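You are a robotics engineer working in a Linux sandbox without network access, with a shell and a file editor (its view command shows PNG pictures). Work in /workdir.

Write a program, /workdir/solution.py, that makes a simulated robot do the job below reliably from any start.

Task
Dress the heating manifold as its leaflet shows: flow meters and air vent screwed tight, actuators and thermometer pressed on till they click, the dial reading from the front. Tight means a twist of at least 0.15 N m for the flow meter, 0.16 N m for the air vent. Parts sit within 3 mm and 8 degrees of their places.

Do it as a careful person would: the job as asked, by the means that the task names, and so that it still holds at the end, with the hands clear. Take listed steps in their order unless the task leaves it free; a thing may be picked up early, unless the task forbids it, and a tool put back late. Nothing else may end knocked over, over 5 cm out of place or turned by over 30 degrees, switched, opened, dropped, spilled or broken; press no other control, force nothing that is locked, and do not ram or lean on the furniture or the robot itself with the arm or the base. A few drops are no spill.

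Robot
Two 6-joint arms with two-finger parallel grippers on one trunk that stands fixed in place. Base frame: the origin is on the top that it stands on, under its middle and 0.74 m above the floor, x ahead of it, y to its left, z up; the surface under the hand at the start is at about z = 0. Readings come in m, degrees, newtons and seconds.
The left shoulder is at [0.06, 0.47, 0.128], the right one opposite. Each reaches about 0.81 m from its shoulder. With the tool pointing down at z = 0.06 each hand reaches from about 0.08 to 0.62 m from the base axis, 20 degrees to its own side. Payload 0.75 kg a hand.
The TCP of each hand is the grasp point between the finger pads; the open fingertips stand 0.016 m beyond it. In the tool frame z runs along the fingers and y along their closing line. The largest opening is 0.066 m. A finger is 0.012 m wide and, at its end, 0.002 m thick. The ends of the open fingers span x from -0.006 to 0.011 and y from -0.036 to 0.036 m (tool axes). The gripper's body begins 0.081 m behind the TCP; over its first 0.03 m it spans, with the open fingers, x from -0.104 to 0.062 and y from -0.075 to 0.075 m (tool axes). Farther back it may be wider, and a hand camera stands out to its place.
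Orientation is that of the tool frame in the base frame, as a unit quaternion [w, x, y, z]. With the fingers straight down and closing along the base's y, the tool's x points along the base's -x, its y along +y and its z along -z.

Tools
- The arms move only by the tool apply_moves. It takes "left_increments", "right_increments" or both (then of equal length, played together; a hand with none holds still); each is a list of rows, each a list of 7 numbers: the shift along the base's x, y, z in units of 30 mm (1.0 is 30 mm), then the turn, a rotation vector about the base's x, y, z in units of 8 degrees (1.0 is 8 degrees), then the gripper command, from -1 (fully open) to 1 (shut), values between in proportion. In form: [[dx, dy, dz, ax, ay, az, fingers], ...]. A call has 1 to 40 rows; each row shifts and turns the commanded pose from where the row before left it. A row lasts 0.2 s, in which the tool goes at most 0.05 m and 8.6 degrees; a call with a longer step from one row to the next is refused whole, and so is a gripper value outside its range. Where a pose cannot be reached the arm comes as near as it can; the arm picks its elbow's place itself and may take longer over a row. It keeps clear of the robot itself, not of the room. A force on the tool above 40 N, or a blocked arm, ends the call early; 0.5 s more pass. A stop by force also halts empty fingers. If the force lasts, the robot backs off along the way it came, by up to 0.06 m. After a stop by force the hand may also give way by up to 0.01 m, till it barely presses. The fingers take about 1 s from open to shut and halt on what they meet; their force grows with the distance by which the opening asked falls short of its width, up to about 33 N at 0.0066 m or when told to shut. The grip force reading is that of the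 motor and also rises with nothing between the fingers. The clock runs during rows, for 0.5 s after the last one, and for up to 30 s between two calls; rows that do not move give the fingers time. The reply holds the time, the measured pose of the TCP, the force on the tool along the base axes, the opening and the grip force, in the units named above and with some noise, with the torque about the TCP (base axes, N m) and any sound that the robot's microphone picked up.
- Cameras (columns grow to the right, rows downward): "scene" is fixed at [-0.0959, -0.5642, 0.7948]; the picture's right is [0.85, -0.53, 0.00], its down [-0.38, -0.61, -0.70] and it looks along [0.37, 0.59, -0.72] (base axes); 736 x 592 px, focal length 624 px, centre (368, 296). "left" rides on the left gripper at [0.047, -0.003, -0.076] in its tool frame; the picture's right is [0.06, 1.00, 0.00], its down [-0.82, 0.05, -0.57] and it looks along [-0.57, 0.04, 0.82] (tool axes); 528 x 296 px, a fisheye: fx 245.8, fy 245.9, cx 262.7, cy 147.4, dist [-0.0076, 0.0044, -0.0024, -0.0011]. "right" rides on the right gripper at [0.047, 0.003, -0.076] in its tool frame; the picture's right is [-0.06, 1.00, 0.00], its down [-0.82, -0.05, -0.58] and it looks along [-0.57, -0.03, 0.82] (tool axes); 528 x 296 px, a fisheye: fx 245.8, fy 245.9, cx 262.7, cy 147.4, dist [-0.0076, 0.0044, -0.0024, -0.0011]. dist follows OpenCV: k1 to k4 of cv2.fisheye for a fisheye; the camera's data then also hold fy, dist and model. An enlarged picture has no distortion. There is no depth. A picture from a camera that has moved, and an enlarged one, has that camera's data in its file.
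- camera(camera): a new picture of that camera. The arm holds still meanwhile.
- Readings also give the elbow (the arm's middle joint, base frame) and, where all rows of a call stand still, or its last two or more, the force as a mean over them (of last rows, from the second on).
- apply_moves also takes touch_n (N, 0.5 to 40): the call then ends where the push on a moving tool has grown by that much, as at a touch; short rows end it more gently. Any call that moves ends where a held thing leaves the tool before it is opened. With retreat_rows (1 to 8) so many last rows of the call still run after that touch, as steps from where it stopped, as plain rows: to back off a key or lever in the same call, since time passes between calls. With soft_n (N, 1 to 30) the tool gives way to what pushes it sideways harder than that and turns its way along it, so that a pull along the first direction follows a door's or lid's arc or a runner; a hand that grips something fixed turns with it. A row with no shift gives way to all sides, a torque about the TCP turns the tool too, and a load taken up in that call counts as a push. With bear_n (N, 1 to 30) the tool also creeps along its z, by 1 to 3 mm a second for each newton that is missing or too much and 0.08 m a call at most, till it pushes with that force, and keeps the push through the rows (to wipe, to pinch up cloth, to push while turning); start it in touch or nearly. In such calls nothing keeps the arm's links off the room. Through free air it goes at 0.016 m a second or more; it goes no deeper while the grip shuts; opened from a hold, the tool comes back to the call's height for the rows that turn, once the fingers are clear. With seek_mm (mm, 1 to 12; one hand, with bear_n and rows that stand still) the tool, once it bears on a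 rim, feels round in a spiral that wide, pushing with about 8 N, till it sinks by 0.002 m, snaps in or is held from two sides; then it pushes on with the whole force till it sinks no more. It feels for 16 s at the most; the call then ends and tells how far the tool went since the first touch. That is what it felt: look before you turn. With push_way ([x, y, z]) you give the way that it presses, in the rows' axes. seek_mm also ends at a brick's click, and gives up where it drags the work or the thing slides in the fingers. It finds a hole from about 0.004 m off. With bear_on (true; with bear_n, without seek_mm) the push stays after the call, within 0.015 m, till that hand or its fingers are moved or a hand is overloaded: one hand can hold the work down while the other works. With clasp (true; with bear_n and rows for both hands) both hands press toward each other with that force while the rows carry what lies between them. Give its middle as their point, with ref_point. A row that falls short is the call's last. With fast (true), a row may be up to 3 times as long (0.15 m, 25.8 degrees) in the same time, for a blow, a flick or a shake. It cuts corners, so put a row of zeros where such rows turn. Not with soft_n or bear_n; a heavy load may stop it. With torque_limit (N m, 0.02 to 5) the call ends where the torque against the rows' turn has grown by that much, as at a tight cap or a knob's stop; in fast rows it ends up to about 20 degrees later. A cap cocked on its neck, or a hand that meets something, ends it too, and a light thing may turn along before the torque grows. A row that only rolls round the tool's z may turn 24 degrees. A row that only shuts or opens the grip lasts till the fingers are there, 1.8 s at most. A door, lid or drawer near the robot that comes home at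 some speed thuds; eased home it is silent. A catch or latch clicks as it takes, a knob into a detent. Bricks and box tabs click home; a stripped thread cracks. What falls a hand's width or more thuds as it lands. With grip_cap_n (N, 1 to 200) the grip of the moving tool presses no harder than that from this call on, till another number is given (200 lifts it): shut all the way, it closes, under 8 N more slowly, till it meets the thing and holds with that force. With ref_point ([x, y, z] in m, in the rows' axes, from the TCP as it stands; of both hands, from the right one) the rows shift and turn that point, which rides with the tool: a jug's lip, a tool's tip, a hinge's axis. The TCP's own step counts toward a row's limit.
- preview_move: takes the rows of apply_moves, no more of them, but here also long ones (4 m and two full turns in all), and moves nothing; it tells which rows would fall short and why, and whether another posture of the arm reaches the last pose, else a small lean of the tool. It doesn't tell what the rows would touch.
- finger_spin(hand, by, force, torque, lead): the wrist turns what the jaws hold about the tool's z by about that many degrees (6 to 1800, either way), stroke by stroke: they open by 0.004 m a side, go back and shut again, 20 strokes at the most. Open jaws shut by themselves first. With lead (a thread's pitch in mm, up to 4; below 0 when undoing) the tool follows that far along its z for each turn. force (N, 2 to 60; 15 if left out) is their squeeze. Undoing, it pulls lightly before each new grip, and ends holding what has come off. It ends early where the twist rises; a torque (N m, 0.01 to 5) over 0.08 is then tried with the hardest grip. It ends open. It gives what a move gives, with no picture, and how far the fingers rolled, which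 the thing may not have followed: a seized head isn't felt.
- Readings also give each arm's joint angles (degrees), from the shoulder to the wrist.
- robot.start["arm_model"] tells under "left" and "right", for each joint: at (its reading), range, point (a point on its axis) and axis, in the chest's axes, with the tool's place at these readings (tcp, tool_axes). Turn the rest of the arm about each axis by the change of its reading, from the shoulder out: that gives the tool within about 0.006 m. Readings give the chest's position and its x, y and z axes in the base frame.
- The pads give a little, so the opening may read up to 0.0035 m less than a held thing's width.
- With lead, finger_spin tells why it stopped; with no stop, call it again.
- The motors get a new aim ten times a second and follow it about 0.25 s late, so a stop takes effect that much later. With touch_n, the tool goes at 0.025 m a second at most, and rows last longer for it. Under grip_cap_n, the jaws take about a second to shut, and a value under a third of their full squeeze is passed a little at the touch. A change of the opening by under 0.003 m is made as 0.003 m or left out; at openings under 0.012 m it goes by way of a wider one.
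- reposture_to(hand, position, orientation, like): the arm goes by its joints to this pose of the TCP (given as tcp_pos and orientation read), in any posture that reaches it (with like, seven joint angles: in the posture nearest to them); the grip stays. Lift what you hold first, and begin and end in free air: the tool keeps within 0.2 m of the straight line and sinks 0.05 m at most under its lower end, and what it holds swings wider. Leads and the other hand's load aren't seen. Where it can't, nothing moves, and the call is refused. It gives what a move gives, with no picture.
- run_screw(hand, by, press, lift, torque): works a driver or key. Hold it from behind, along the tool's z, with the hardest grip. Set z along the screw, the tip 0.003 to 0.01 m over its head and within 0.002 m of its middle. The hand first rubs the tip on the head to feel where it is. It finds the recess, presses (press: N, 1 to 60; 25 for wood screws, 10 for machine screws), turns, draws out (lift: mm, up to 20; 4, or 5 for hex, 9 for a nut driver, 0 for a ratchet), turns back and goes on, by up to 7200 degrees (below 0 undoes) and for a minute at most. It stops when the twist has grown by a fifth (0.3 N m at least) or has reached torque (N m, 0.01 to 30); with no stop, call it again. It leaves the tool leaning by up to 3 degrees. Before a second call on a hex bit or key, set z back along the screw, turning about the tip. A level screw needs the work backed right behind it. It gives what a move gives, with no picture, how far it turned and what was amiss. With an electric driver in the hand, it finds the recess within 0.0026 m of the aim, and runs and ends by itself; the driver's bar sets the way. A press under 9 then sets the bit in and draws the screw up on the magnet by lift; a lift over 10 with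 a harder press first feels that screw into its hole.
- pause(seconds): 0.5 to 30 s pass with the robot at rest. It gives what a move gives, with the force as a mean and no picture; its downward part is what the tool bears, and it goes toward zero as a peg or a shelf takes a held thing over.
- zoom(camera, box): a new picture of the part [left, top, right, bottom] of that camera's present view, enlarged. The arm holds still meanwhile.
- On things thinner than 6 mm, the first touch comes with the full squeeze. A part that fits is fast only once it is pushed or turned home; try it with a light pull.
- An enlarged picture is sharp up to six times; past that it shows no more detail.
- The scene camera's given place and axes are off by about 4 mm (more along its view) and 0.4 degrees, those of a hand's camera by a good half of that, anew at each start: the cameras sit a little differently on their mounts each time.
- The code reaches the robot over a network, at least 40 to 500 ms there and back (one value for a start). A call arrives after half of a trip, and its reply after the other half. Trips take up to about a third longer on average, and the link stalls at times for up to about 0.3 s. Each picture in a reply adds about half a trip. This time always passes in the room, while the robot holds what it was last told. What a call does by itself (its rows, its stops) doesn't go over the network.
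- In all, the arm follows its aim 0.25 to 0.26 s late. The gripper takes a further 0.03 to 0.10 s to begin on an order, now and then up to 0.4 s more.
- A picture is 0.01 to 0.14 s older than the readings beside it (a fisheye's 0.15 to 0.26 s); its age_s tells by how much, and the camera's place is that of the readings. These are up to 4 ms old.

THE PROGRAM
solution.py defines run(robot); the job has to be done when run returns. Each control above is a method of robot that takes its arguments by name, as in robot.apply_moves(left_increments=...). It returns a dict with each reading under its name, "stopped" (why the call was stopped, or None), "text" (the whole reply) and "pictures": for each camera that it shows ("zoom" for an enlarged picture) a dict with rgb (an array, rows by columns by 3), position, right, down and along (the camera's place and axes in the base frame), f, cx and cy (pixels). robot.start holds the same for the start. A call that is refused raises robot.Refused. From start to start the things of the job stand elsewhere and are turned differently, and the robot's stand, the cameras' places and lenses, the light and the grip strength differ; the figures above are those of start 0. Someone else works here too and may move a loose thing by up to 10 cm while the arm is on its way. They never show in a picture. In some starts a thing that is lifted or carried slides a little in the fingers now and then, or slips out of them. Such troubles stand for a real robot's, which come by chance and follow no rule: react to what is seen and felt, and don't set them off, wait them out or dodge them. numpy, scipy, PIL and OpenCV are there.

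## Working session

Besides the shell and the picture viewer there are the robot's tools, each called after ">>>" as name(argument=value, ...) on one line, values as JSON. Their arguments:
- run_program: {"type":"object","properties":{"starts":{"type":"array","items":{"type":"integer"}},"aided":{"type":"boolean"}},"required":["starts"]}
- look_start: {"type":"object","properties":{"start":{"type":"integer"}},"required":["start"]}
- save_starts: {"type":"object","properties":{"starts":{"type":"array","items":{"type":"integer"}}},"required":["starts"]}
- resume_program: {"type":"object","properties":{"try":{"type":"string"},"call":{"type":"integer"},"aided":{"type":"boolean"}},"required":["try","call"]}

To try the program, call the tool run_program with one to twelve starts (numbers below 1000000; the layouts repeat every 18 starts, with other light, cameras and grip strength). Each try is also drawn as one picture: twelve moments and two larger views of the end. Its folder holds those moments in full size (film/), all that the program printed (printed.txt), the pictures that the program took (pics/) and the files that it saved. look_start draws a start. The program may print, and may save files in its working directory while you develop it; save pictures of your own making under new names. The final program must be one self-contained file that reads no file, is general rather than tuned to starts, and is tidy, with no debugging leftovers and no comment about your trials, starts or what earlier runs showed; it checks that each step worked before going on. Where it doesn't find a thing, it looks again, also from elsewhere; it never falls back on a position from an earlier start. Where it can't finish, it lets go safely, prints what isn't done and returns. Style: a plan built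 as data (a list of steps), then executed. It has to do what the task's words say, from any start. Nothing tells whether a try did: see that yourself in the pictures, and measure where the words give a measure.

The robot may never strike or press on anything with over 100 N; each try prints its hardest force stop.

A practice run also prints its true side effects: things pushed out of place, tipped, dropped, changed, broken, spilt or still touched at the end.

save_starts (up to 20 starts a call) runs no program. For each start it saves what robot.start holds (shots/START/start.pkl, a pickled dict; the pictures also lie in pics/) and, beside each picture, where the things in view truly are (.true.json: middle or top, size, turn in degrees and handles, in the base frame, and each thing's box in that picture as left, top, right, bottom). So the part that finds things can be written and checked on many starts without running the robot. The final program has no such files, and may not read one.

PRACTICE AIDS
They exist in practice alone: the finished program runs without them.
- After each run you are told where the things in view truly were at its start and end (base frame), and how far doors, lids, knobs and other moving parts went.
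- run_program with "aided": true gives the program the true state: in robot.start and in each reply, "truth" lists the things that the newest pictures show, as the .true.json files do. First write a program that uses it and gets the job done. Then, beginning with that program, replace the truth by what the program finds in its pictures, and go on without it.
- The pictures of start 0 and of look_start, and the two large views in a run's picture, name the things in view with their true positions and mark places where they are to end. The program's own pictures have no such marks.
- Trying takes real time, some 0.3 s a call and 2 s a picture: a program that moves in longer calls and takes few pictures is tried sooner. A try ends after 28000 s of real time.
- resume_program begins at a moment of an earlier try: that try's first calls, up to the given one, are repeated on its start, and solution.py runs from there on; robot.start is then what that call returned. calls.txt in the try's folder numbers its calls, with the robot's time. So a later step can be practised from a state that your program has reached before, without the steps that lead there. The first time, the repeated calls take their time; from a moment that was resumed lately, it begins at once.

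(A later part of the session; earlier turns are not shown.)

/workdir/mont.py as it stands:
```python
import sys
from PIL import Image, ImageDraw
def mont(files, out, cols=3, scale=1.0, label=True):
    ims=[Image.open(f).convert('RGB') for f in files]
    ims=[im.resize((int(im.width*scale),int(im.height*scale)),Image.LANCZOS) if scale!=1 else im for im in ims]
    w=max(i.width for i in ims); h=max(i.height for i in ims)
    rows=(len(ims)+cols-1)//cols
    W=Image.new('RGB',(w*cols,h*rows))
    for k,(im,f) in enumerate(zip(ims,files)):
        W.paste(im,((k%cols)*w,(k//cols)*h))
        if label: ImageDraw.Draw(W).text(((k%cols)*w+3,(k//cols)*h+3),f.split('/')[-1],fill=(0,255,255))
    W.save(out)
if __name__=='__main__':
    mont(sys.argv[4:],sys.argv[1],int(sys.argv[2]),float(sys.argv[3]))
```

>>> run_program(starts=[12,3,6], aided=true)

```text
start 12: the program ran to its end; ended at 58 s after 45 calls; force stops 0; side effects: none; picture: runs/007_start12/film.png
truly, at the start (base frame, m): heating manifold middle [0.325, -0.005, 0.061], turned -90.0 degrees; adapter ring middle [0.146, 0.065, 0.008], turned 144.0 degrees; adapter ring middle [0.216, 0.421, 0.015], turned 7.0 degrees; adapter ring middle [0.182, 0.256, 0.013], turned 152.0 degrees; actuator middle [0.386, 0.374, 0.03], turned -134.0 degrees; actuator middle [0.385, 0.275, 0.036], turned -90.0 degrees; actuator middle [0.385, 0.2, 0.036], turned -90.0 degrees; flow meter middle [0.395, -0.23, 0.049], turned -90.0 degrees; flow meter middle [0.395, -0.29, 0.049], turned -90.0 degrees; flow meter middle [0.395, -0.35, 0.049], turned -90.0 degrees; air vent middle [0.285, -0.24, 0.046], turned -90.0 degrees; dial thermometer middle [0.285, -0.33, 0.03], turned -90.0 degrees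; manifold kit board middle [0.345, -0.005, 0.017], turned -90.0 degrees; manifold leaflet middle [0.642, 0.059, 0.133], turned -97.0 degrees
truly, at the end (base frame, m): heating manifold middle [0.325, -0.005, 0.061], turned -90.0 degrees; adapter ring middle [0.146, 0.065, 0.008], turned 144.0 degrees; adapter ring middle [0.216, 0.421, 0.015], turned 7.0 degrees; adapter ring middle [0.182, 0.256, 0.013], turned 152.0 degrees; actuator middle [0.386, 0.374, 0.03], turned -134.0 degrees; actuator middle [0.385, 0.275, 0.036], turned -90.0 degrees; actuator middle [0.385, 0.2, 0.036], turned -90.0 degrees; flow meter middle [0.395, -0.23, 0.049], turned -90.0 degrees; flow meter middle [0.395, -0.29, 0.049], turned -90.0 degrees; flow meter middle [0.395, -0.35, 0.049], turned -90.0 degrees; air vent middle [0.285, -0.24, 0.046], turned -90.0 degrees; dial thermometer middle [0.285, -0.33, 0.03], turned -90.0 degrees; wax tin middle [0.23, 0.635, 0.01], turned -90.0 degrees; brown mailer right inner wall middle [0.103, 0.709, 0.002], turned to 0.0 degrees (shut 90.0, open 0.0); yellow carton middle [0.265, 0.715, 0.009], turned -84.0 degrees; brown mailer right wall top middle [0.103, 0.742, 0.002], turned to 0.0 degrees (shut 90.0, open 0.0)
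truly, parts that move: brown mailer right inner wall turns from 90 (shut) to 0 (open) degrees: 0 at the start, 0 to 0 on the way, 0 at the end; brown mailer right wall top turns from 90 (shut) to 0 (open) degrees: 0 at the start, 0 to 0 on the way, 0 at the end

start 3: the program ran to its end; ended at 59 s after 45 calls; force stops 0; side effects: none; picture: runs/007_start3/film.png
truly, at the start (base frame, m): heating manifold middle [0.326, 0.037, 0.061], turned 0.0 degrees; adapter ring middle [0.274, 0.194, 0.017], turned 131.0 degrees; adapter ring middle [0.303, 0.349, 0.017], turned -78.0 degrees; adapter ring middle [0.043, 0.195, 0.008], turned -91.0 degrees; actuator middle [0.389, 0.389, 0.03], turned 92.0 degrees; actuator middle [0.371, 0.267, 0.03], turned 37.0 degrees; actuator middle [0.393, 0.185, 0.03], turned -82.0 degrees; flow meter middle [0.395, -0.23, 0.049], turned -90.0 degrees; flow meter middle [0.395, -0.29, 0.049], turned -90.0 degrees; flow meter middle [0.395, -0.35, 0.049], turned -90.0 degrees; air vent middle [0.285, -0.24, 0.046], turned -90.0 degrees; dial thermometer middle [0.285, -0.33, 0.03], turned -90.0 degrees; manifold kit board middle [0.345, -0.005, 0.017], turned -90.0 degrees; manifold leaflet middle [0.618, 0.048, 0.133], turned -92.0 degrees
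truly, at the end (base frame, m): heating manifold middle [0.326, 0.037, 0.061], turned 0.0 degrees; adapter ring middle [0.274, 0.194, 0.017], turned 131.0 degrees; adapter ring middle [0.303, 0.349, 0.017], turned -78.0 degrees; adapter ring middle [0.043, 0.195, 0.008], turned -91.0 degrees; actuator middle [0.389, 0.389, 0.03], turned 92.0 degrees; actuator middle [0.371, 0.267, 0.03], turned 37.0 degrees; actuator middle [0.393, 0.185, 0.03], turned -82.0 degrees; flow meter middle [0.395, -0.23, 0.049], turned -90.0 degrees; flow meter middle [0.395, -0.29, 0.049], turned -90.0 degrees; flow meter middle [0.395, -0.35, 0.049], turned -90.0 degrees; air vent middle [0.285, -0.24, 0.046], turned -90.0 degrees; dial thermometer middle [0.285, -0.33, 0.03], turned -90.0 degrees; wax tin middle [0.23, 0.635, 0.01], turned -90.0 degrees; yellow carton middle [0.265, 0.715, 0.009], turned -84.0 degrees; brown mailer right inner wall middle [0.103, 0.709, 0.002], turned to 0.0 degrees (shut 90.0, open 0.0); brown mailer right wall top middle [0.103, 0.742, 0.002], turned to 0.0 degrees (shut 90.0, open 0.0)
truly, parts that move: brown mailer right inner wall turns from 90 (shut) to 0 (open) degrees: 0 at the start, 0 to 0 on the way, 0 at the end; brown mailer right wall top turns from 90 (shut) to 0 (open) degrees: 0 at the start, 0 to 0 on the way, 0 at the end

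start 6: the program ran to its end; ended at 60 s after 45 calls; force stops 0; side effects: none; picture: runs/007_start6/film.png
truly, at the start (base frame, m): heating manifold middle [0.307, -0.062, 0.061], turned 10.0 degrees; adapter ring middle [0.187, 0.189, 0.014], turned -175.0 degrees; adapter ring middle [0.183, 0.297, 0.013], turned -82.0 degrees; adapter ring middle [0.213, 0.401, 0.017], turned -25.0 degrees; actuator middle [0.385, 0.35, 0.036], turned -90.0 degrees; actuator middle [0.381, 0.288, 0.03], turned -115.0 degrees; actuator middle [0.385, 0.2, 0.036], turned -90.0 degrees; flow meter middle [0.395, -0.23, 0.049], turned -90.0 degrees; flow meter middle [0.395, -0.29, 0.049], turned -90.0 degrees; flow meter middle [0.395, -0.35, 0.049], turned -90.0 degrees; air vent middle [0.285, -0.24, 0.046], turned -90.0 degrees; dial thermometer middle [0.285, -0.33, 0.03], turned -90.0 degrees; manifold kit board middle [0.345, -0.005, 0.017], turned -90.0 degrees; manifold leaflet middle [0.636, -0.062, 0.133], turned -90.0 degrees
truly, at the end (base frame, m): heating manifold middle [0.307, -0.062, 0.061], turned 10.0 degrees; adapter ring middle [0.187, 0.189, 0.014], turned -175.0 degrees; adapter ring middle [0.213, 0.401, 0.017], turned -25.0 degrees; actuator middle [0.385, 0.35, 0.036], turned -90.0 degrees; actuator middle [0.381, 0.288, 0.03], turned -115.0 degrees; actuator middle [0.385, 0.2, 0.036], turned -90.0 degrees; flow meter middle [0.395, -0.23, 0.049], turned -90.0 degrees; flow meter middle [0.395, -0.29, 0.049], turned -90.0 degrees; flow meter middle [0.395, -0.35, 0.049], turned -90.0 degrees; air vent middle [0.285, -0.24, 0.046], turned -90.0 degrees; dial thermometer middle [0.285, -0.33, 0.03], turned -90.0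 degrees; wax tin middle [0.23, 0.635, 0.01], turned -90.0 degrees; yellow carton middle [0.265, 0.715, 0.009], turned -84.0 degrees
truly, parts that move: brown mailer right inner wall turns from 90 (shut) to 0 (open) degrees: 0 at the start, 0 to 0 on the way, 0 at the end
```

```bash
cd /workdir; ls runs; ls runs/007*/pics/*.png | xargs -n1 basename | tr '\n' ' '
```

```text
002_start11
003_start11
004_start0
005_start8
006_start8
007_start12
007_start3
007_start6
000_left.png 000_right.png 000_scene.png 004_scene.png 005_zoom.png 006_zoom.png 007_zoom.png 008_zoom.png 010_left.png 011_zoom.png 014_left.png 015_zoom.png 017_left.png 018_zoom.png 021_left.png 022_zoom.png 025_left.png 026_zoom.png 028_left.png 029_zoom.png 033_right.png 034_zoom.png 037_right.png 038_zoom.png 040_right.png 041_zoom.png 044_right.png 045_zoom.png 048_right.png 049_zoom.png 051_right.png 052_zoom.png 000_left.png 000_right.png 000_scene.png 004_scene.png 005_zoom.png 006_zoom.png 007_zoom.png 008_zoom.png 010_left.png 011_zoom.png 014_left.png 015_zoom.png 017_left.png 018_zoom.png 021_left.png 022_zoom.png 025_left.png 026_zoom.png 028_left.png 029_zoom.png 033_right.png 034_zoom.png 037_right.png 038_zoom.png 040_right.png 041_zoom.png 044_right.png 045_zoom.png 048_right.png 049_zoom.png 051_right.png 052_zoom.png 000_left.png 000_right.png 000_scene.png 004_scene.png 005_zoom.png 006_zoom.png 007_zoom.png 008_zoom.png 011_left.png 012_zoom.png 014_left.png 015_zoom.png 018_left.png 019_zoom.png 021_left.png 022_zoom.png 025_left.png 026_zoom.png 028_left.png 029_zoom.png 033_right.png 034_zoom.png 037_right.png 038_zoom.png 040_right.png 041_zoom.png 044_right.png 045_zoom.png 048_right.png 049_zoom.png 051_right.png 052_zoom.png 
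```

```bash
cd /workdir; python3 mont.py tmp/b.png 3 0.9 runs/007_start12/pics/0{05,06,08}_zoom.png runs/007_start3/pics/0{05,06,08}_zoom.png
```

```text
(no output)
```

View /workdir/tmp/b.png

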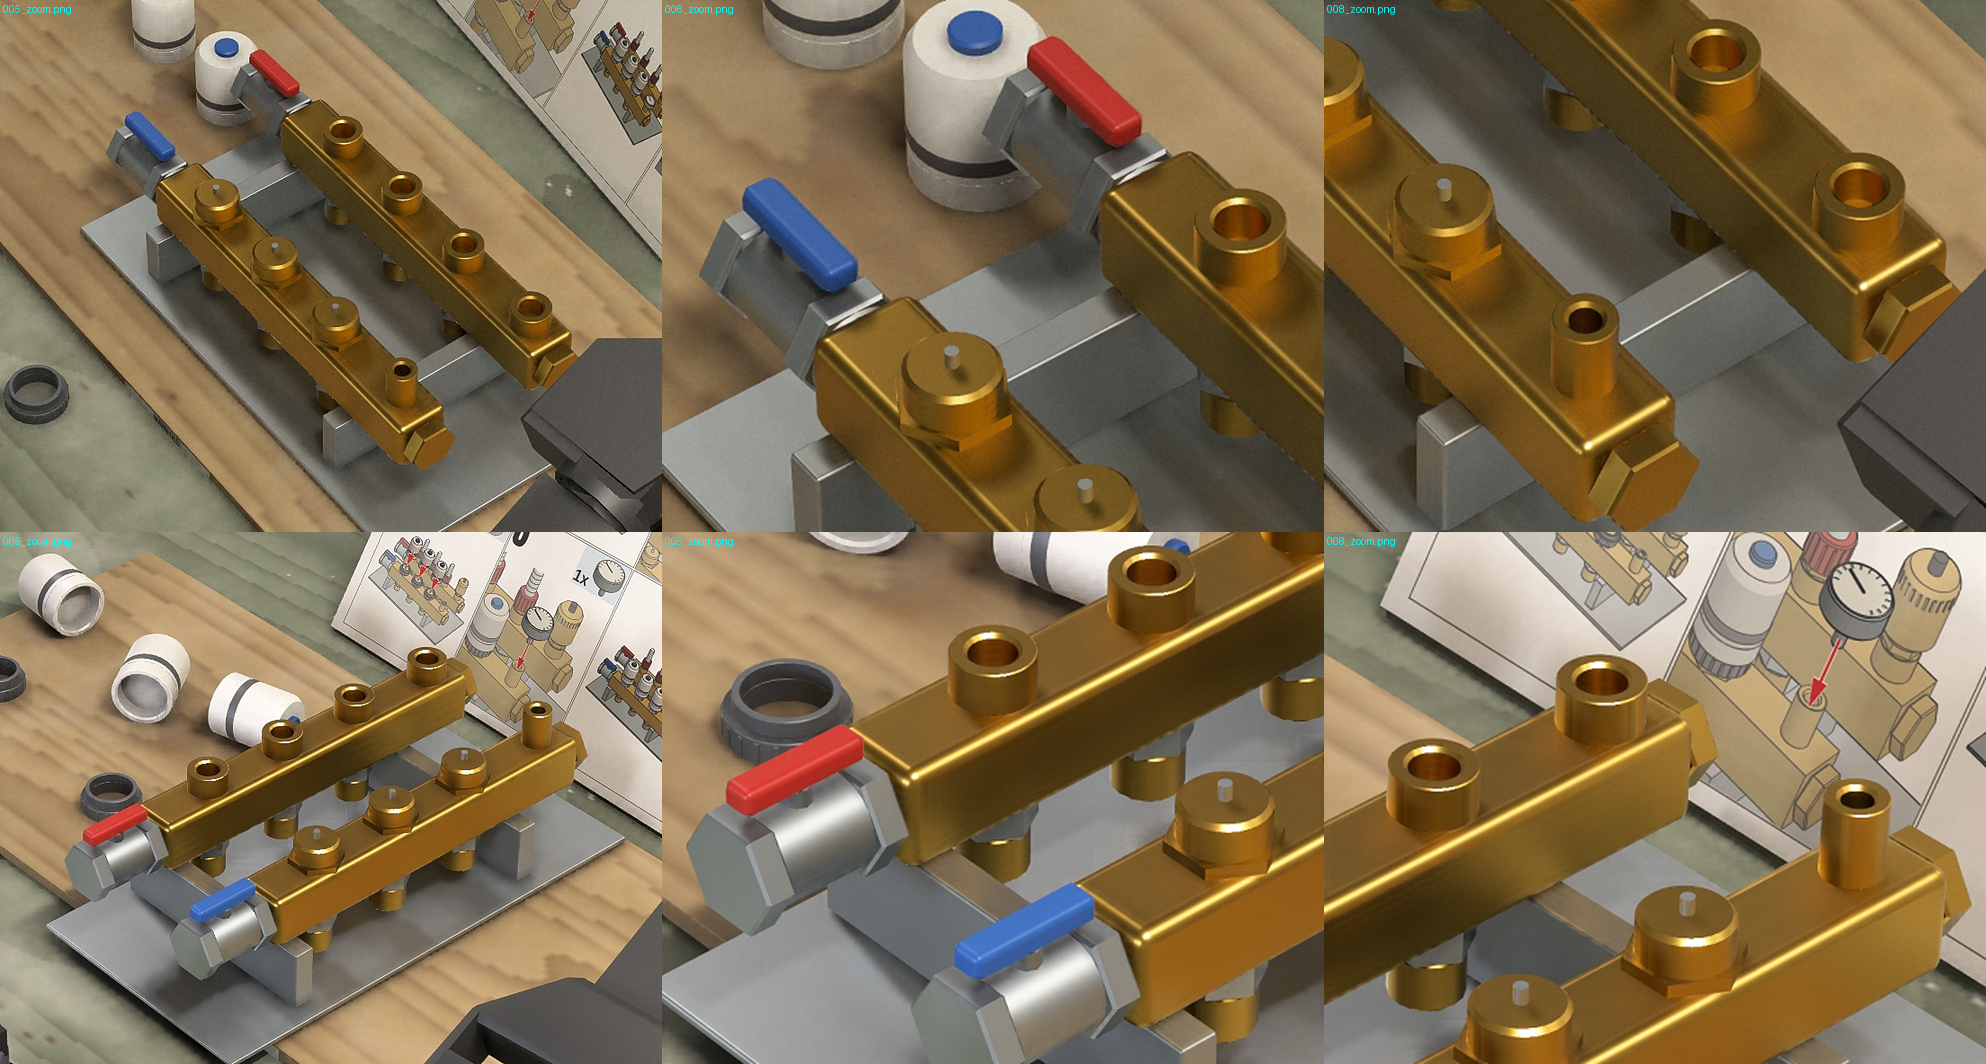

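```bash
cd /workdir; cat > tmp/tri.py <<'EOF'
import json,numpy as np
from scipy.optimize import least_squares
from scipy.spatial.transform import Rotation as Rot
np.set_printoptions(suppress=True,precision=1)
def cam(f): return {k:np.array(v) for k,v in json.load(open(f)).items()}
def m(x,y,ox=0,oy=0): return ((x-ox)/.9,(y-oy)/.9)
V=[(cam('runs/007_start12/pics/005_zoom.json'),(0.325,-0.005,-90),dict(b1=m(343,130),b2=m(402,187),b3=m(463,243),b4=m(531,306),p1=m(216,187),p2=m(275,244),p3=m(336,305),k=m(402,370),cmm=m(81,230),hb=m(150,134),hr=m(274,71),br1=m(147,232),br2=m(323,419))),
(cam('runs/007_start3/pics/005_zoom.json'),(0.326,0.037,0),{k:m(*v,0,532) for k,v in dict(b1=(208,770),b2=(282,732),b3=(354,695),b4=(427,659),p1=(316,831),p2=(392,791),p3=(464,752),k=(537,710),cmp=(47,927),cpm=(623,841),cmm=(235,1066),hb=(223,897),hr=(115,822),br1=(297,953),br2=(520,826)).items()}),
(cam('runs/004_start0/pics/010_zoom.json'),(0.313,0.009,-18),dict(b1=(200,179),b2=(319,160),b3=(435,141),b4=(554,123),p1=(244,307),p2=(371,285),p3=(496,263),k=(623,238),cmm=(58,542),cpm=(715,415),hb=(89,349),hr=(55,208),br1=(177,441),br2=(551,375)))]
names=sorted({k for v in V for k in v[2]}-{'cmp'})
def res(x):
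    P=dict(zip(names,x[:3*len(names)].reshape(-1,3))); D=x[3*len(names):].reshape(-1,6); out=[]
    P['cmp']=P['cmm']*[1,-1,1]
    for (c,(mx,my,yaw),pts),d in zip(V,D):
        R=Rot.from_rotvec(d[3:]).as_matrix()@Rot.from_euler('z',yaw,degrees=True).as_matrix()
        for k,uv in pts.items():
            X=R@P[k]+[mx,my,0.009]+d[:3]-c['position']
            out+=[c['cx']+c['f']*(X@c['right'])/(X@c['along'])-uv[0],c['cy']+c['f']*(X@c['down'])/(X@c['along'])-uv[1]]
        out+=list(d[:3]/0.006)+list(d[3:]/0.008)
    out+=[(P['cmm'][0]+P['cpm'][0])*1e4,(P['cmm'][1]+0.085)*1e4,(P['cmm'][2]-0.003)*1e4]
    return np.array(out)
r=least_squares(res,np.zeros(3*len(names)+18))
print(np.sqrt(np.mean(r.fun**2)))
for n,p in zip(names,r.x[:3*len(names)].reshape(-1,3)): print(n,p*1000)
print(r.x[3*len(names):].reshape(-1,6)*1000)
EOF
python3 tmp/tri.py
```

```text
0.8107390792275954
b1 [-67.6  49.4  90.7]
b2 [-7.6 49.2 90.4]
b3 [51.7 48.7 91.3]
b4 [114.3  48.8  90.5]
br1 [-106.   -71.8   44.4]
br2 [ 77.  -72.3  43. ]
cmm [-166.2  -85.     3. ]
cpm [166.2 -77.8  -6.3]
hb [-139.4  -44.8   86.8]
hr [-139.4   49.4   87.1]
k [114.7 -45.4  99.8]
p1 [-67.8 -45.2  98. ]
p2 [ -8.  -45.4  98.3]
p3 [ 52.1 -45.3  98.2]
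[[  3.4  -7.8  -0.5  -8.2   3.   -3.2]
 [  3.2  -8.8  -7.7 -14.2  -1.7  -3.2]
 [  0.7  13.6  -1.   10.8   3.9   0.9]]
```

```bash
cd /workdir; python3 mont.py tmp/b.png 4 1 runs/007_start12/pics/0{11,15,18,29}_zoom.png runs/007_start3/pics/0{11,15,41,52}_zoom.png
```

```text
(no output)
```

View /workdir/tmp/b.png

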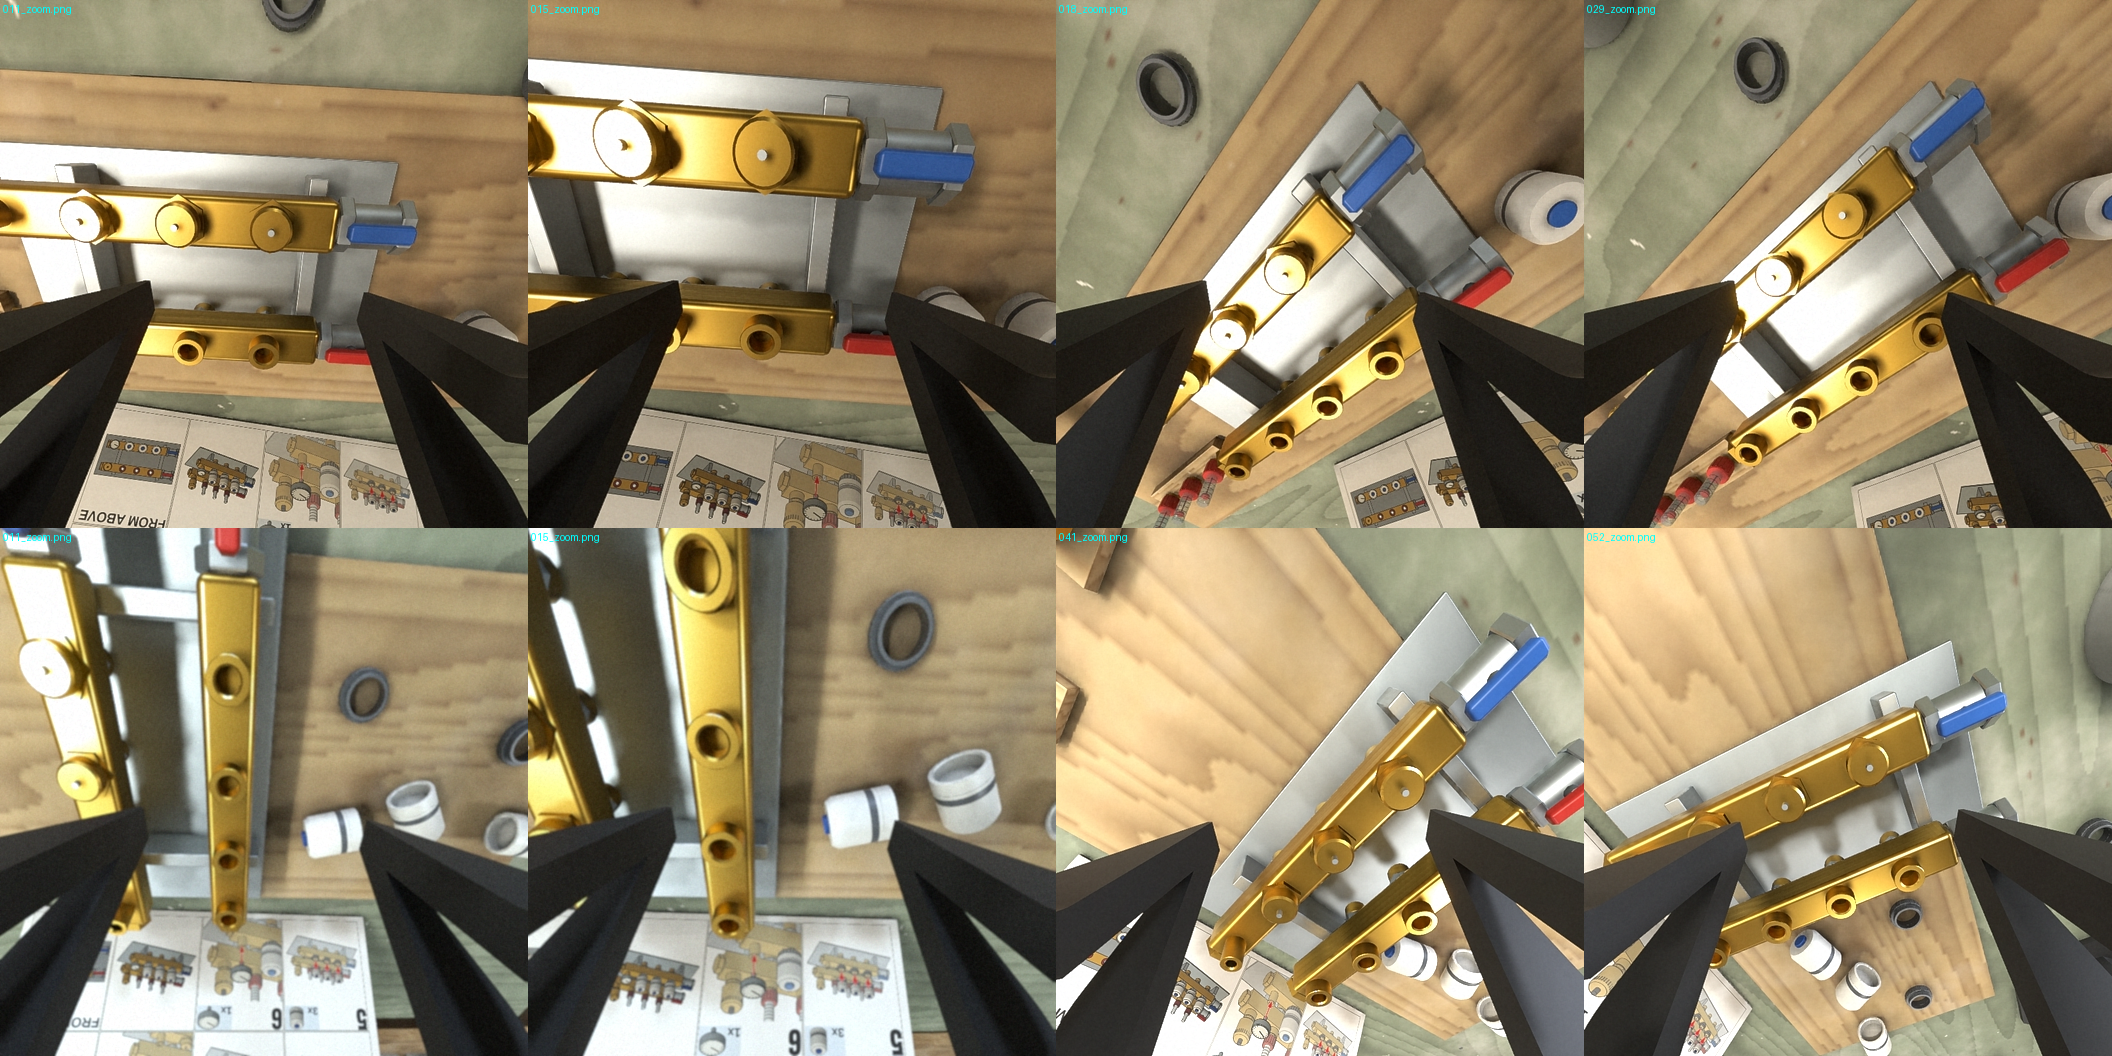

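```bash
cd /workdir; cat > src/a_head.py <<'EOF'
"""Dress the floor heating manifold as its leaflet shows."""
from dataclasses import dataclass, field

import cv2
import numpy as np
from scipy.spatial.transform import Rotation

MM = 0.001
UP = np.array([0.0, 0.0, 1.0])


# ---------------------------------------------------------------- geometry

def unit(v):
    v = np.asarray(v, float)
    return v / (np.linalg.norm(v, axis=-1, keepdims=True) + 1e-12)


def turn(axis, degrees):
    return Rotation.from_rotvec(unit(axis) * np.radians(degrees)).as_matrix()


def turn_vector(rotation):
    return Rotation.from_matrix(rotation).as_rotvec(degrees=True)


def turn_between(a, b):
    """The shortest rotation that takes direction a to direction b."""
    return turn(np.cross(a, b), angle_between(a, b))


def angle_between(a, b):
    return np.degrees(np.arctan2(np.linalg.norm(np.cross(a, b)), np.dot(a, b)))


def heading(v):
    return np.degrees(np.arctan2(v[1], v[0]))


def wrap(degrees):
    return (degrees + 180.0) % 360.0 - 180.0


def pose(position=(0, 0, 0), rotation=np.eye(3)):
    matrix = np.eye(4)
    matrix[:3, :3], matrix[:3, 3] = rotation, position
    return matrix


def inverse(matrix):
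    return pose(-matrix[:3, :3].T @ matrix[:3, 3], matrix[:3, :3].T)


def carry(matrix, points):
    return np.asarray(points, float) @ matrix[:3, :3].T + matrix[:3, 3]


def shifted(matrix, shift):
    return pose(matrix[:3, 3] + shift, matrix[:3, :3])


def turned(matrix, rotation, about):
    return pose(about + rotation @ (matrix[:3, 3] - about), rotation @ matrix[:3, :3])


EOF
cat > src/c_fit.py <<'EOF'
# ---------------------------------------------------------------- pictures and edge fitting

BRASS, RED, BLUE, STEEL, DARK, WHITE, ANY = range(7)


class View:
    """A picture, its camera, and one map for each colour cue."""

    def __init__(self, picture):
        self.rgb = np.asarray(picture["rgb"])
        self.height, self.width = self.rgb.shape[:2]
        self.f, self.centre = float(picture["f"]), np.array([picture["cx"], picture["cy"]]) - 0.5
        self.fisheye = picture.get("model") == "fisheye"
        self.dist = np.asarray(picture.get("dist", np.zeros(4)), float)
        axes = np.column_stack([picture["right"], picture["down"], picture["along"]])
        self.pose = pose(picture["position"], Rotation.from_matrix(axes).as_matrix())
        self.hidden = np.zeros((self.height, self.width), bool)
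        r, g, b = cv2.split(cv2.GaussianBlur(self.rgb.astype(np.float32), (0, 0), 0.7))
        light = np.log(0.3 * r + 0.55 * g + 0.15 * b + 20)
        self.cues = np.stack([
            (g - b) / (g + b + 20) / 0.35, (r - g) / (r + g + 20) / 0.35, (b - r) / (b + r + 20) / 0.35,
            (b - 0.5 * (r + g)) / (b + 0.5 * (r + g) + 20) / 0.15, -light / 0.6,
            np.log(b + 20) / 0.45, light / 0.45])

    def bend(self, theta):
        return theta * (1 + sum(k * theta ** (2 * i + 2) for i, k in enumerate(self.dist)))

    def pixel(self, points):
        """Pixels of points given in the camera's frame."""
        points = np.asarray(points, float)
        flat, depth = points[..., :2], points[..., 2:]
        if not self.fisheye:
            return self.centre + self.f * flat / np.maximum(depth, 1e-4)
        theta = np.minimum(np.arctan2(np.linalg.norm(flat, axis=-1, keepdims=True), depth), 1.45)
        return self.centre + self.f * self.bend(theta) * unit(flat)

    def ray(self, pixels):
        """Unit rays in the camera's frame."""
        flat = (np.asarray(pixels, float) - self.centre) / self.f
        if not self.fisheye:
            return unit(np.concatenate([flat, np.ones_like(flat[..., :1])], -1))
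        bent = theta = np.linalg.norm(flat, axis=-1, keepdims=True)
        for _ in range(5):
            theta = theta + bent - self.bend(np.minimum(theta, 1.45))
        return np.concatenate([np.sin(theta) * unit(flat), np.cos(theta)], -1)

    def shows(self, pixels, margin=3):
        u, v = np.moveaxis(np.rint(pixels).astype(int), -1, 0)
        inside = (u >= margin) & (u < self.width - margin) & (v >= margin) & (v < self.height - margin)
        return inside & ~self.hidden[np.clip(v, 0, self.height - 1), np.clip(u, 0, self.width - 1)]

    def read(self, cues, pixels):
        """Each row of pixels, read from the map of that row's cue."""
        spots = np.clip(pixels, 0, [self.width - 1, self.height - 1]).astype(np.float32)
        spots[..., 1] += (cues * self.height)[:, None]
        return cv2.remap(self.cues.reshape(-1, self.width), spots, None, cv2.INTER_LINEAR)


@dataclass
class Outline:
    """Points on a shape's visible edges, with the edges' directions, outward normals and colour cues."""
    points: np.ndarray
    along: np.ndarray
    out: np.ndarray
    cues: np.ndarray

    def only(self, keep):
        return Outline(self.points[keep], self.along[keep], self.out[keep], self.cues[keep])

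    def in_picture(self, view, placed):
        """Pixels and outward normals in a view, with the shape placed in the camera's frame."""
        spot = view.pixel(carry(placed, self.points))
        along = unit(view.pixel(carry(placed, self.points + 1e-4 * self.along)) - spot)
        normal = along[:, ::-1] * [1, -1]
        out = view.pixel(carry(placed, self.points + 1e-4 * self.out)) - spot
        return spot, normal * np.where(np.sum(normal * out, 1) < 0, -1, 1)[:, None]


class Shape:
    """A thing made of cylinders and boxes (given in mm), which knows its edges as seen from anywhere."""

    def __init__(self, spacing):
        self.spacing, self.rods, self.rims, self.solids = spacing, [], [], []

    def rod(self, start, end, radius, cue, sparse=1.0):
        count = max(2, round(np.linalg.norm(np.subtract(end, start)) / (self.spacing * sparse)))
        steps = (np.arange(count)[:, None] + 0.5) / count
        points = np.asarray(start) + steps * np.subtract(end, start)
        self.rods += [[*p * MM, *unit(np.subtract(end, start)), radius * MM, cue] for p in points]

    def rim(self, xy, z, radius, cue, side=0, inward=False):
        """A level circle; side +1 or -1 keeps the part that outlines a top or a bottom, 0 all of it."""
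        count = max(10, round(2 * np.pi * radius / self.spacing))
        for a in np.arange(count) * 2 * np.pi / count:
            c, s = np.cos(a), np.sin(a)
            self.rims.append([(xy[0] + radius * c) * MM, (xy[1] + radius * s) * MM, z * MM, c, s,
                              cue, side, -1 if inward else 1])

    def cylinder(self, xy, z0, z1, radius, cue=None):
        self.solids.append(np.array([*xy, (z0 + z1) / 2, radius, 0, (z1 - z0) / 2]) * MM)
        if cue is not None:
            self.rod((*xy, z0), (*xy, z1), radius, cue)

    def box(self, middle, size, cue=None, rounding=0.0, sparse=1.0):
        middle, half = np.asarray(middle, float), np.asarray(size, float) / 2
        self.solids.append(np.array([*middle, *(half - 0.3 * rounding)]) * MM)
        for axis in range(3) if cue is not None else ():
            for a, b in ((1, 1), (1, -1), (-1, 1), (-1, -1)):
                start, end = (np.roll([way, a, b], axis) * (half - rounding) for way in (-1, 1))
                if half[axis] - rounding > 2:
                    self.rod(middle + start, middle + end, rounding, cue, sparse)

    def hides(self, eye, points):
        """Whether a solid lies between the eye and each point."""
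        solids = np.array(self.solids)[:, None]
        start, half = eye - solids[..., :3], np.maximum(solids[..., 3:] - 0.2 * MM, 0)
        ray = np.where(np.abs(points - eye) < 1e-9, 1e-9, points - eye)[None]
        a, b = (-half - start) / ray, (half - start) / ray
        enter, leave = np.minimum(a, b), np.maximum(a, b)
        flat = np.sum(ray[..., :2] ** 2, -1)
        closest = -np.sum(start[..., :2] * ray[..., :2], -1) / flat
        chord = closest ** 2 - (np.sum(start[..., :2] ** 2, -1) - half[..., 0] ** 2) / flat
        chord = np.sign(chord) * np.sqrt(np.abs(chord))
        is_round = solids[..., 4] == 0
        first = np.maximum(np.where(is_round, closest - chord, enter[..., :2].max(-1)), enter[..., 2])
        last = np.minimum(np.where(is_round, closest + chord, leave[..., :2].min(-1)), leave[..., 2])
        return ((first < last) & (first < 1) & (last > 0)).any(0)

    def edges(self, eye):
        """All candidate edge points, and which of them show from the eye."""
        rods, rims = np.array(self.rods).reshape(-1, 8), np.array(self.rims).reshape(-1, 8)
        along, radius = rods[:, 3:6], rods[:, 6:7]
        sight = eye - rods[:, :3]
        sight = sight - along * np.sum(sight * along, 1, keepdims=True)
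        share = np.minimum(radius / np.linalg.norm(sight, axis=1, keepdims=True), 1)
        outs = [share * unit(sight) + way * np.sqrt(1 - share ** 2) * np.cross(along, unit(sight))
                for way in (1, -1)]
        radial = np.column_stack([rims[:, 3:5], np.zeros(len(rims))])
        sight = unit(eye - rims[:, :3])
        facing = np.sum(sight * radial, 1) > 0
        outlines = (rims[:, 6] == 0) | (facing != (rims[:, 6] * sight[:, 2] > 0))
        outline = Outline(
            np.vstack([rods[:, :3] + radius * outs[0], rods[:, :3] + radius * outs[1], rims[:, :3]]),
            np.vstack([along, along, np.cross(UP, radial)]), np.vstack([*outs, radial * rims[:, 7:]]),
            np.concatenate([rods[:, 7], rods[:, 7], rims[:, 5]]).astype(int))
        beside = np.vstack([*outs, np.zeros_like(radial)]) * 0.6 * MM
        shown = np.concatenate([np.ones(2 * len(rods), bool), outlines])
        return outline, shown & ~self.hides(eye, outline.points + beside)

    def outline(self, view, placed, blockers=()):
        """The edges that a view shows; blockers are (shape, pose) pairs in the camera's frame."""
        outline, shown = self.edges(inverse(placed)[:3, 3])
        points = carry(placed, outline.points)
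        shown &= (points[:, 2] > 0.01) & view.shows(view.pixel(points))
        for shape, where in blockers:
            shown &= ~shape.hides(inverse(where)[:3, 3], carry(inverse(where), points))
        return outline.only(shown)


def edge_strength(view, cues, spots, normals, offsets, width=1.0):
    """How well each point, moved along its normal by each offset, lies on an edge of its cue (0 to 1)."""
    line = spots[:, None] + offsets[None, :, None] * normals[:, None]
    across, along = width * normals[:, None], normals[:, None, ::-1] * [1, -1]
    step = sum(view.read(cues, line - across + k * along) - view.read(cues, line + across + k * along)
               for k in (-1.5, 0, 1.5)) / 3
    step = np.where((cues == ANY)[:, None], np.abs(step), np.maximum(step, 0))
    return step / (step + 0.4)


def match_edges(view, outline, placed, reach):
    """For each outline point the nearest good edge: its pixel, normal and weight."""
    spots, normals = outline.in_picture(view, placed)
    pitch = max(0.5, reach / 8)
    offsets = np.arange(-np.ceil(2.2 * reach / pitch) - 1, np.ceil(2.2 * reach / pitch) + 1.5) * pitch
    strength = edge_strength(view, outline.cues, spots, normals, offsets, max(1.0, pitch))
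    before, here, after = strength[:, :-2], strength[:, 1:-1], strength[:, 2:]
    merit = np.where((here >= before) & (here > after), here, 0) * np.exp(-0.5 * (offsets[1:-1] / reach) ** 2)
    best = (np.arange(len(spots)), merit.argmax(1))
    curve = np.minimum(before[best] - 2 * here[best] + after[best], -1e-6)
    offset = offsets[1:-1][best[1]] + pitch * np.clip(0.5 * (before[best] - after[best]) / curve, -0.5, 0.5)
    found = spots + offset[:, None] * normals
    return found, normals, np.where((merit[best] > 0) & view.shows(found), here[best] ** 2, 0)


@dataclass
class Fit:
    """A shape's pose in a camera's frame, the share of its edges that were found, and their number."""
    placed: np.ndarray
    support: float = 0.0
    count: int = 0
    information: np.ndarray = field(default_factory=lambda: np.zeros((6, 6)))


def nudge(placed, step):
    return placed @ pose(step[:3], Rotation.from_rotvec(step[3:]).as_matrix())


def difference(placed, other):
    """The step that nudges placed onto other."""
    relative = inverse(placed) @ other
    return np.concatenate([relative[:3, 3], Rotation.from_matrix(relative[:3, :3]).as_rotvec()])


def fit_shape(view, shape, placed, prior, reaches=(6, 4, 3, 2, 1.5, 1.2), blockers=()):
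    """Move a shape onto the picture's edges. prior(pose) gives residuals, in standard deviations."""
    basis = np.eye(6) * 1e-5
    for reach in reaches:
        outline = shape.outline(view, placed, blockers)
        if len(outline.cues) < 12:
            return Fit(placed)
        found, normals, weights = match_edges(view, outline, placed, reach)

        def residuals(at):
            return np.concatenate([np.sum((view.pixel(carry(at, outline.points)) - found) * normals, 1), prior(at)])

        base = residuals(placed)
        slopes = np.column_stack([(residuals(nudge(placed, d)) - base) / 1e-5 for d in basis])
        step, count = np.zeros(6), len(weights)
        for _ in range(5):
            miss = (base + slopes @ step)[:count]
            trust = np.ones(len(base))
            trust[:count] = weights / (1 + (miss / (0.5 * reach)) ** 2) / max(1.0, 0.5 * reach) ** 2
            information = slopes.T @ (trust[:, None] * slopes)
            step = -np.linalg.solve(information + np.eye(6), slopes.T @ (trust * base))
        placed = nudge(placed, step)
    near = np.abs((base + slopes @ step)[:count]) < max(1.2, reach)
    return Fit(placed, float(np.mean(near & (weights > 0.04))), count, information)


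def best_shifts(view, outline, placed, span, pitch, keep=1):
    """Slide an outline over the picture; gives (score, pixel shift) for the best few places."""
    spots, normals = outline.in_picture(view, placed)
    grid = np.arange(-np.ceil(span / pitch), np.ceil(span / pitch) + 1) * pitch
    shifts = np.stack(np.meshgrid(grid, grid), -1).reshape(-1, 2)
    moved, across = spots[:, None] + shifts[None], max(1.0, pitch) * normals[:, None]
    step = view.read(outline.cues, moved - across) - view.read(outline.cues, moved + across)
    step = np.where((outline.cues == ANY)[:, None], 0.5 * np.abs(step), np.maximum(step, 0))
    shown = view.shows(moved)
    scores = (np.sum(shown * step / (step + 0.4), 0) / (0.7 * shown.sum(0) + 0.3 * len(spots))).astype(np.float32)
    square = scores.reshape(len(grid), -1)
    peaks = np.flatnonzero(square >= cv2.dilate(square, np.ones((5, 5), np.uint8)))
    return [(scores[i], shifts[i]) for i in peaks[np.argsort(-scores[peaks])][:keep]]


def search_shape(view, shape, guesses, span, prior, blockers=(), pitch=3.0, tries=3):
    """Fit a shape from the best starts within span pixels of any of the guessed poses."""
    starts = []
    for guess in guesses:
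        outline = shape.outline(view, guess, blockers)
        if len(outline.cues) < 12:
            continue
        outline = outline.only(np.unique(np.linspace(0, len(outline.cues) - 1, 240).astype(int)))
        middle = np.median(view.pixel(carry(guess, outline.points)), 0)
        for score, shift in best_shifts(view, outline, guess, span, pitch, keep=2):
            swing = turn_between(view.ray(middle), view.ray(middle + shift))
            starts.append((score, turned(guess, swing, np.zeros(3))))
    starts.sort(key=lambda start: -start[0])
    fits = [fit_shape(view, shape, placed, prior, blockers=blockers) for _, placed in starts[:tries]]
    return max(fits, key=lambda fit: fit.support * fit.count ** 0.25, default=Fit(guesses[0]))


EOF
cat > dev.py <<'EOF'
import sys, json, pickle, glob, time, os
import numpy as np, cv2
from PIL import Image
np.set_printoptions(suppress=True, precision=2, linewidth=200)
def load(*names):
    g={'__name__':'sol'}
    import types
    m=types.ModuleType('sol'); sys.modules['sol']=m
    exec(compile(''.join(open(f'/workdir/src/{n}.py').read() for n in names),'sol','exec'),m.__dict__)
    return m
def pic(png):
    d=json.load(open(png[:-4]+'.json')); d['rgb']=np.array(Image.open(png).convert('RGB')); return d
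COL=[(255,0,255),(0,255,255),(255,255,0),(0,255,0),(255,128,0),(255,0,0),(0,80,255)]
def draw(view,items,scale=2,img=None):
    if img is None:
        img=view.rgb.copy(); img[view.hidden]=img[view.hidden]//2+np.array([0,40,60],np.uint8)
        img=cv2.resize(img,None,fx=scale,fy=scale,interpolation=cv2.INTER_CUBIC)
    for it in items:
        shape,placed=it[:2]
        o=shape.outline(view,placed,it[2] if len(it)>2 else ())
        if len(o.cues)==0: continue
        s,n=o.in_picture(view,placed)
        for p,c in zip(s,o.cues):
            cv2.circle(img,tuple(int(round(x*16)) for x in (p+0.5)*scale-0.5),16,COL[c%7],-1,cv2.LINE_AA,4)
    return img
def sheet(imgs,out,cols=3,labels=None):
    h=max(i.shape[0] for i in imgs); w=max(i.shape[1] for i in imgs); rows=(len(imgs)+cols-1)//cols
    W=np.zeros((rows*h,cols*w,3),np.uint8)
    for k,i in enumerate(imgs):
        i=np.ascontiguousarray(i)
        if labels: cv2.putText(i,str(labels[k]),(3,14),0,0.45,(0,0,0),3); cv2.putText(i,str(labels[k]),(3,14),0,0.45,(0,255,255),1)
        W[k//cols*h:k//cols*h+i.shape[0],k%cols*w:k%cols*w+i.shape[1]]=i
    Image.fromarray(W).save(out)
EOF
cat > tmp/man.py <<'EOF'
import sys; sys.path.insert(0,'/workdir')
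from dev import *
S=load('a_head','c_fit'); globals().update({k:v for k,v in S.__dict__.items() if not k.startswith('__')})
P0=dict(x1=-68,dx=60,x4=114,y=47.5,zb=92,rb=11.5,rh=7.5,zv=94,rv=13.5,zp=100,zk=101,rk=8,rkh=4.5,ztop=77,w=32,h=32,xa=-109,xb=133,rnd=3,hx=-139.5,hl=42,hw=11,hz=88,hh=7,px=165,py=85,pz=3,rv2=12)
def model(p):
    m=Shape(2.0)
    xs=[p['x1']+i*p['dx'] for i in range(3)]
    y=p['y']
    m.box((0,0,p['pz']/2),(2*p['px'],2*p['py'],p['pz']))
    c=[(-p['px'],-p['py']),(p['px'],-p['py']),(p['px'],p['py']),(-p['px'],p['py'])]
    for a,b in zip(c,c[1:]+c[:1]):
        for z in (1.0,p['pz']-1):
            m.rod((*(np.array(a)-np.sign(a)),z),(*(np.array(b)-np.sign(b)),z),1.0,STEEL,4)
    for s,cue in ((1,RED),(-1,BLUE)):
        m.box(((p['xa']+p['xb'])/2,s*y,p['ztop']-p['h']/2),(p['xb']-p['xa'],p['w'],p['h']),BRASS,p['rnd'],2)
        m.box((p['hx'],s*y,p['hz']-p['hh']/2),(p['hl'],p['hw'],p['hh']),cue,2)
        m.box((-134,s*y,p['ztop']-16),(48,30,30))
        m.box((138,s*y,p['ztop']-16),(10,28,28))
    for x in xs+[p['x4']]:
        m.cylinder((x,y),p['ztop'],p['zb'],p['rb'],ANY)
        m.rim((x,y),p['zb']-0.4,p['rb'],ANY)
        m.rim((x,y),p['zb'],p['rh'],ANY)
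    for x in xs:
        m.cylinder((x,-y),p['ztop']+5,p['zv']-1,p['rv'],ANY)
        m.cylinder((x,-y),p['ztop'],p['ztop']+5,16)
        m.rim((x,-y),p['zv']-1,p['rv'],ANY,1)
        m.rim((x,-y),p['zv'],p['rv2'],ANY)
        m.cylinder((x,-y),p['zv'],p['zp'],1.8,STEEL)
        m.rim((x,-y),p['zp'],1.8,STEEL,1)
    m.cylinder((p['x4'],-y),p['ztop'],p['zk'],p['rk'],ANY)
    m.rim((p['x4'],-y),p['zk']-0.4,p['rk'],ANY)
    m.rim((p['x4'],-y),p['zk'],p['rkh'],ANY)
    for x in (-103,82): m.box((x,0,24),(10,145,42))
    return m
def fingers(v):
    dark=(cv2.GaussianBlur(v.rgb,(0,0),1.5).max(2)<75).astype(np.uint8)
    n,l=cv2.connectedComponents(cv2.morphologyEx(dark,cv2.MORPH_OPEN,np.ones((7,7),np.uint8)))
    ids=set(l[-3].tolist()+l[v.height*2//3:,2].tolist()+l[v.height*2//3:,-3].tolist())-{0}
    v.hidden=cv2.dilate(np.isin(l,list(ids)).astype(np.uint8),np.ones((9,9),np.uint8))>0
def data():
    out=[]
    for d in sorted(glob.glob('runs/007*')):
        for r in pickle.load(open(d+'/log.pkl','rb')):
            M=[t for t in r['truth'] if t['name']=='heating manifold']
            if M: T=pose([*M[0]['centre'][:2],0.009],turn(UP,M[0]['yaw']))
            (k,p),=r['pictures'].items()
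            if k=='scene': continue
            v=View(p)
            if r['cam']!='scene': fingers(v)
            out.append(dict(d=d,cam=r['cam'],k=k,v=v,T=T,r=r))
    return out
if __name__=='__main__':
    D=data(); m=model(P0); ims=[]
    for e in D:
        v=e['v']; g=inverse(v.pose)@e['T']; t=time.time()
        pr=lambda at: difference(g,at)/[.03,.03,.03,.1,.1,.1]
        gs=[g] if e['cam']=='scene' else [turned(turned(g,turn(UP,a),np.zeros(3)),np.eye(3),np.zeros(3)) for a in (-4,-2,0,2,4)]
        f=search_shape(v,m,gs,v.f*(0.015 if e['cam']=='scene' else 0.12),pr)
        e['placed']=f.placed; e['sup']=f.support
        C=e['T']@inverse(f.placed)
        print(e['d'],e['cam'],e['k'],'sup %.2f'%f.support,f.count,(C[:3,3]-v.pose[:3,3])*1000,turn_vector(C[:3,:3]@v.pose[:3,:3].T),'%.2f'%(time.time()-t))
    pickle.dump([(e['placed'],e['sup']) for e in D],open('tmp/placed.pkl','wb'))
    sheet([draw(D[i]['v'],[(m,D[i]['placed'])],1.5) for i in (1,3,7,29,31,45)],'tmp/b.png')
EOF
python3 tmp/man.py | awk 'NR<=34'
```

```text
runs/007_start12 scene zoom sup 0.67 1288 [-13.2    7.15  -8.99] [ 0.05 -0.51  0.12] 0.36
runs/007_start12 scene zoom sup 0.39 554 [-15.9   15.35   0.71] [-0.36 -0.52  0.06] 0.43
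runs/007_start12 scene zoom sup 0.57 683 [ -9.88 -12.81 -13.21] [ 0.63 -0.48  0.43] 0.36
runs/007_start12 scene zoom sup 0.48 537 [-12.62  12.04 -10.23] [-0.01 -0.46 -0.02] 0.35
runs/007_start12 left left sup 0.71 1015 [-7.79  8.87 -3.07] [-2.12  1.41 -0.74] 0.55
runs/007_start12 left zoom sup 0.79 935 [-7.69  9.19 -2.68] [-2.24  1.49 -0.75] 0.54
runs/007_start12 left left sup 0.74 767 [-3.68  7.78  0.26] [-2.07  2.37 -0.12] 0.52
runs/007_start12 left zoom sup 0.74 688 [-6.93 10.96 -1.37] [-3.24  1.23 -0.05] 0.53
runs/007_start12 left left sup 0.71 973 [-6.22  7.1  -4.45] [-2.11  1.46 -0.05] 0.56
runs/007_start12 left zoom sup 0.75 1001 [-5.66  7.09 -4.41] [-2.04  1.67 -0.14] 0.53
runs/007_start12 left left sup 0.73 604 [-8.49  8.37 -2.17] [-2.52  1.49 -0.35] 0.44
runs/007_start12 left zoom sup 0.74 646 [-8.14  9.43 -1.75] [-2.96  1.53 -0.3 ] 0.49
runs/007_start12 left left sup 0.76 801 [-6.79  5.79 -6.08] [-1.68  1.17 -0.56] 0.52
runs/007_start12 left zoom sup 0.77 1009 [-6.28  5.63 -5.07] [-1.44  1.31 -0.65] 0.54
runs/007_start12 left left sup 0.77 946 [-3.46  9.3   0.67] [-2.34  1.14 -1.66] 0.56
runs/007_start12 left zoom sup 0.78 1020 [-4.08  8.85 -1.77] [-2.02  1.12 -1.41] 0.58
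runs/007_start12 right right sup 0.72 987 [-8.95  7.11 -1.57] [ 1.28  0.82 -0.2 ] 0.54
runs/007_start12 right zoom sup 0.70 950 [-8.97  7.01 -1.27] [ 1.22  0.88 -0.21] 0.52
runs/007_start12 right right sup 0.71 796 [-4.46  5.99  2.47] [ 1.77  2.06 -0.6 ] 0.52
runs/007_start12 right zoom sup 0.54 717 [-8.56  3.93 -3.71] [ 3.16  0.68 -0.59] 0.52
runs/007_start12 right right sup 0.73 862 [-11.95   6.33   0.7 ] [ 1.04  0.57 -0.53] 0.55
runs/007_start12 right zoom sup 0.63 879 [-12.72   5.49   0.59] [ 1.05  0.36 -0.54] 0.50
runs/007_start12 right right sup 0.73 606 [-6.27  6.45 -1.06] [ 1.52  0.77 -0.43] 0.48
runs/007_start12 right zoom sup 0.65 671 [-5.2   8.1  -2.17] [ 1.03  1.08 -0.31] 0.54
runs/007_start12 right right sup 0.76 749 [-11.77   0.68  -2.47] [ 1.69  0.46 -0.43] 0.52
runs/007_start12 right zoom sup 0.65 976 [-11.81   3.05  -1.48] [ 0.89  0.48 -0.19] 0.56
runs/007_start12 right right sup 0.72 946 [-12.41   3.57   3.45] [ 1.59 -0.01  0.17] 0.54
runs/007_start12 right zoom sup 0.69 888 [-10.98   4.18   1.98] [1.38 0.17 0.3 ] 0.54
runs/007_start3 scene zoom sup 0.62 1391 [ -0.58  -4.21 -10.63] [ 0.51 -0.31  0.23] 0.34
runs/007_start3 scene zoom sup 0.52 630 [-10.36  -1.53 -17.52] [ 0.6  -0.6  -0.01] 0.42
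runs/007_start3 scene zoom sup 0.56 818 [ -5.27  -0.84 -18.05] [ 0.59 -0.52  0.09] 0.38
runs/007_start3 scene zoom sup 0.51 576 [  0.58  -4.56 -14.41] [ 0.64 -0.3   0.2 ] 0.40
runs/007_start3 left left sup 0.63 786 [ 1.38 -9.83 -4.91] [ 3.69 -1.72 -0.12] 0.50
runs/007_start3 left zoom sup 0.66 888 [ 1.2  -9.36 -6.06] [ 3.61 -1.83 -0.27] 0.61
```

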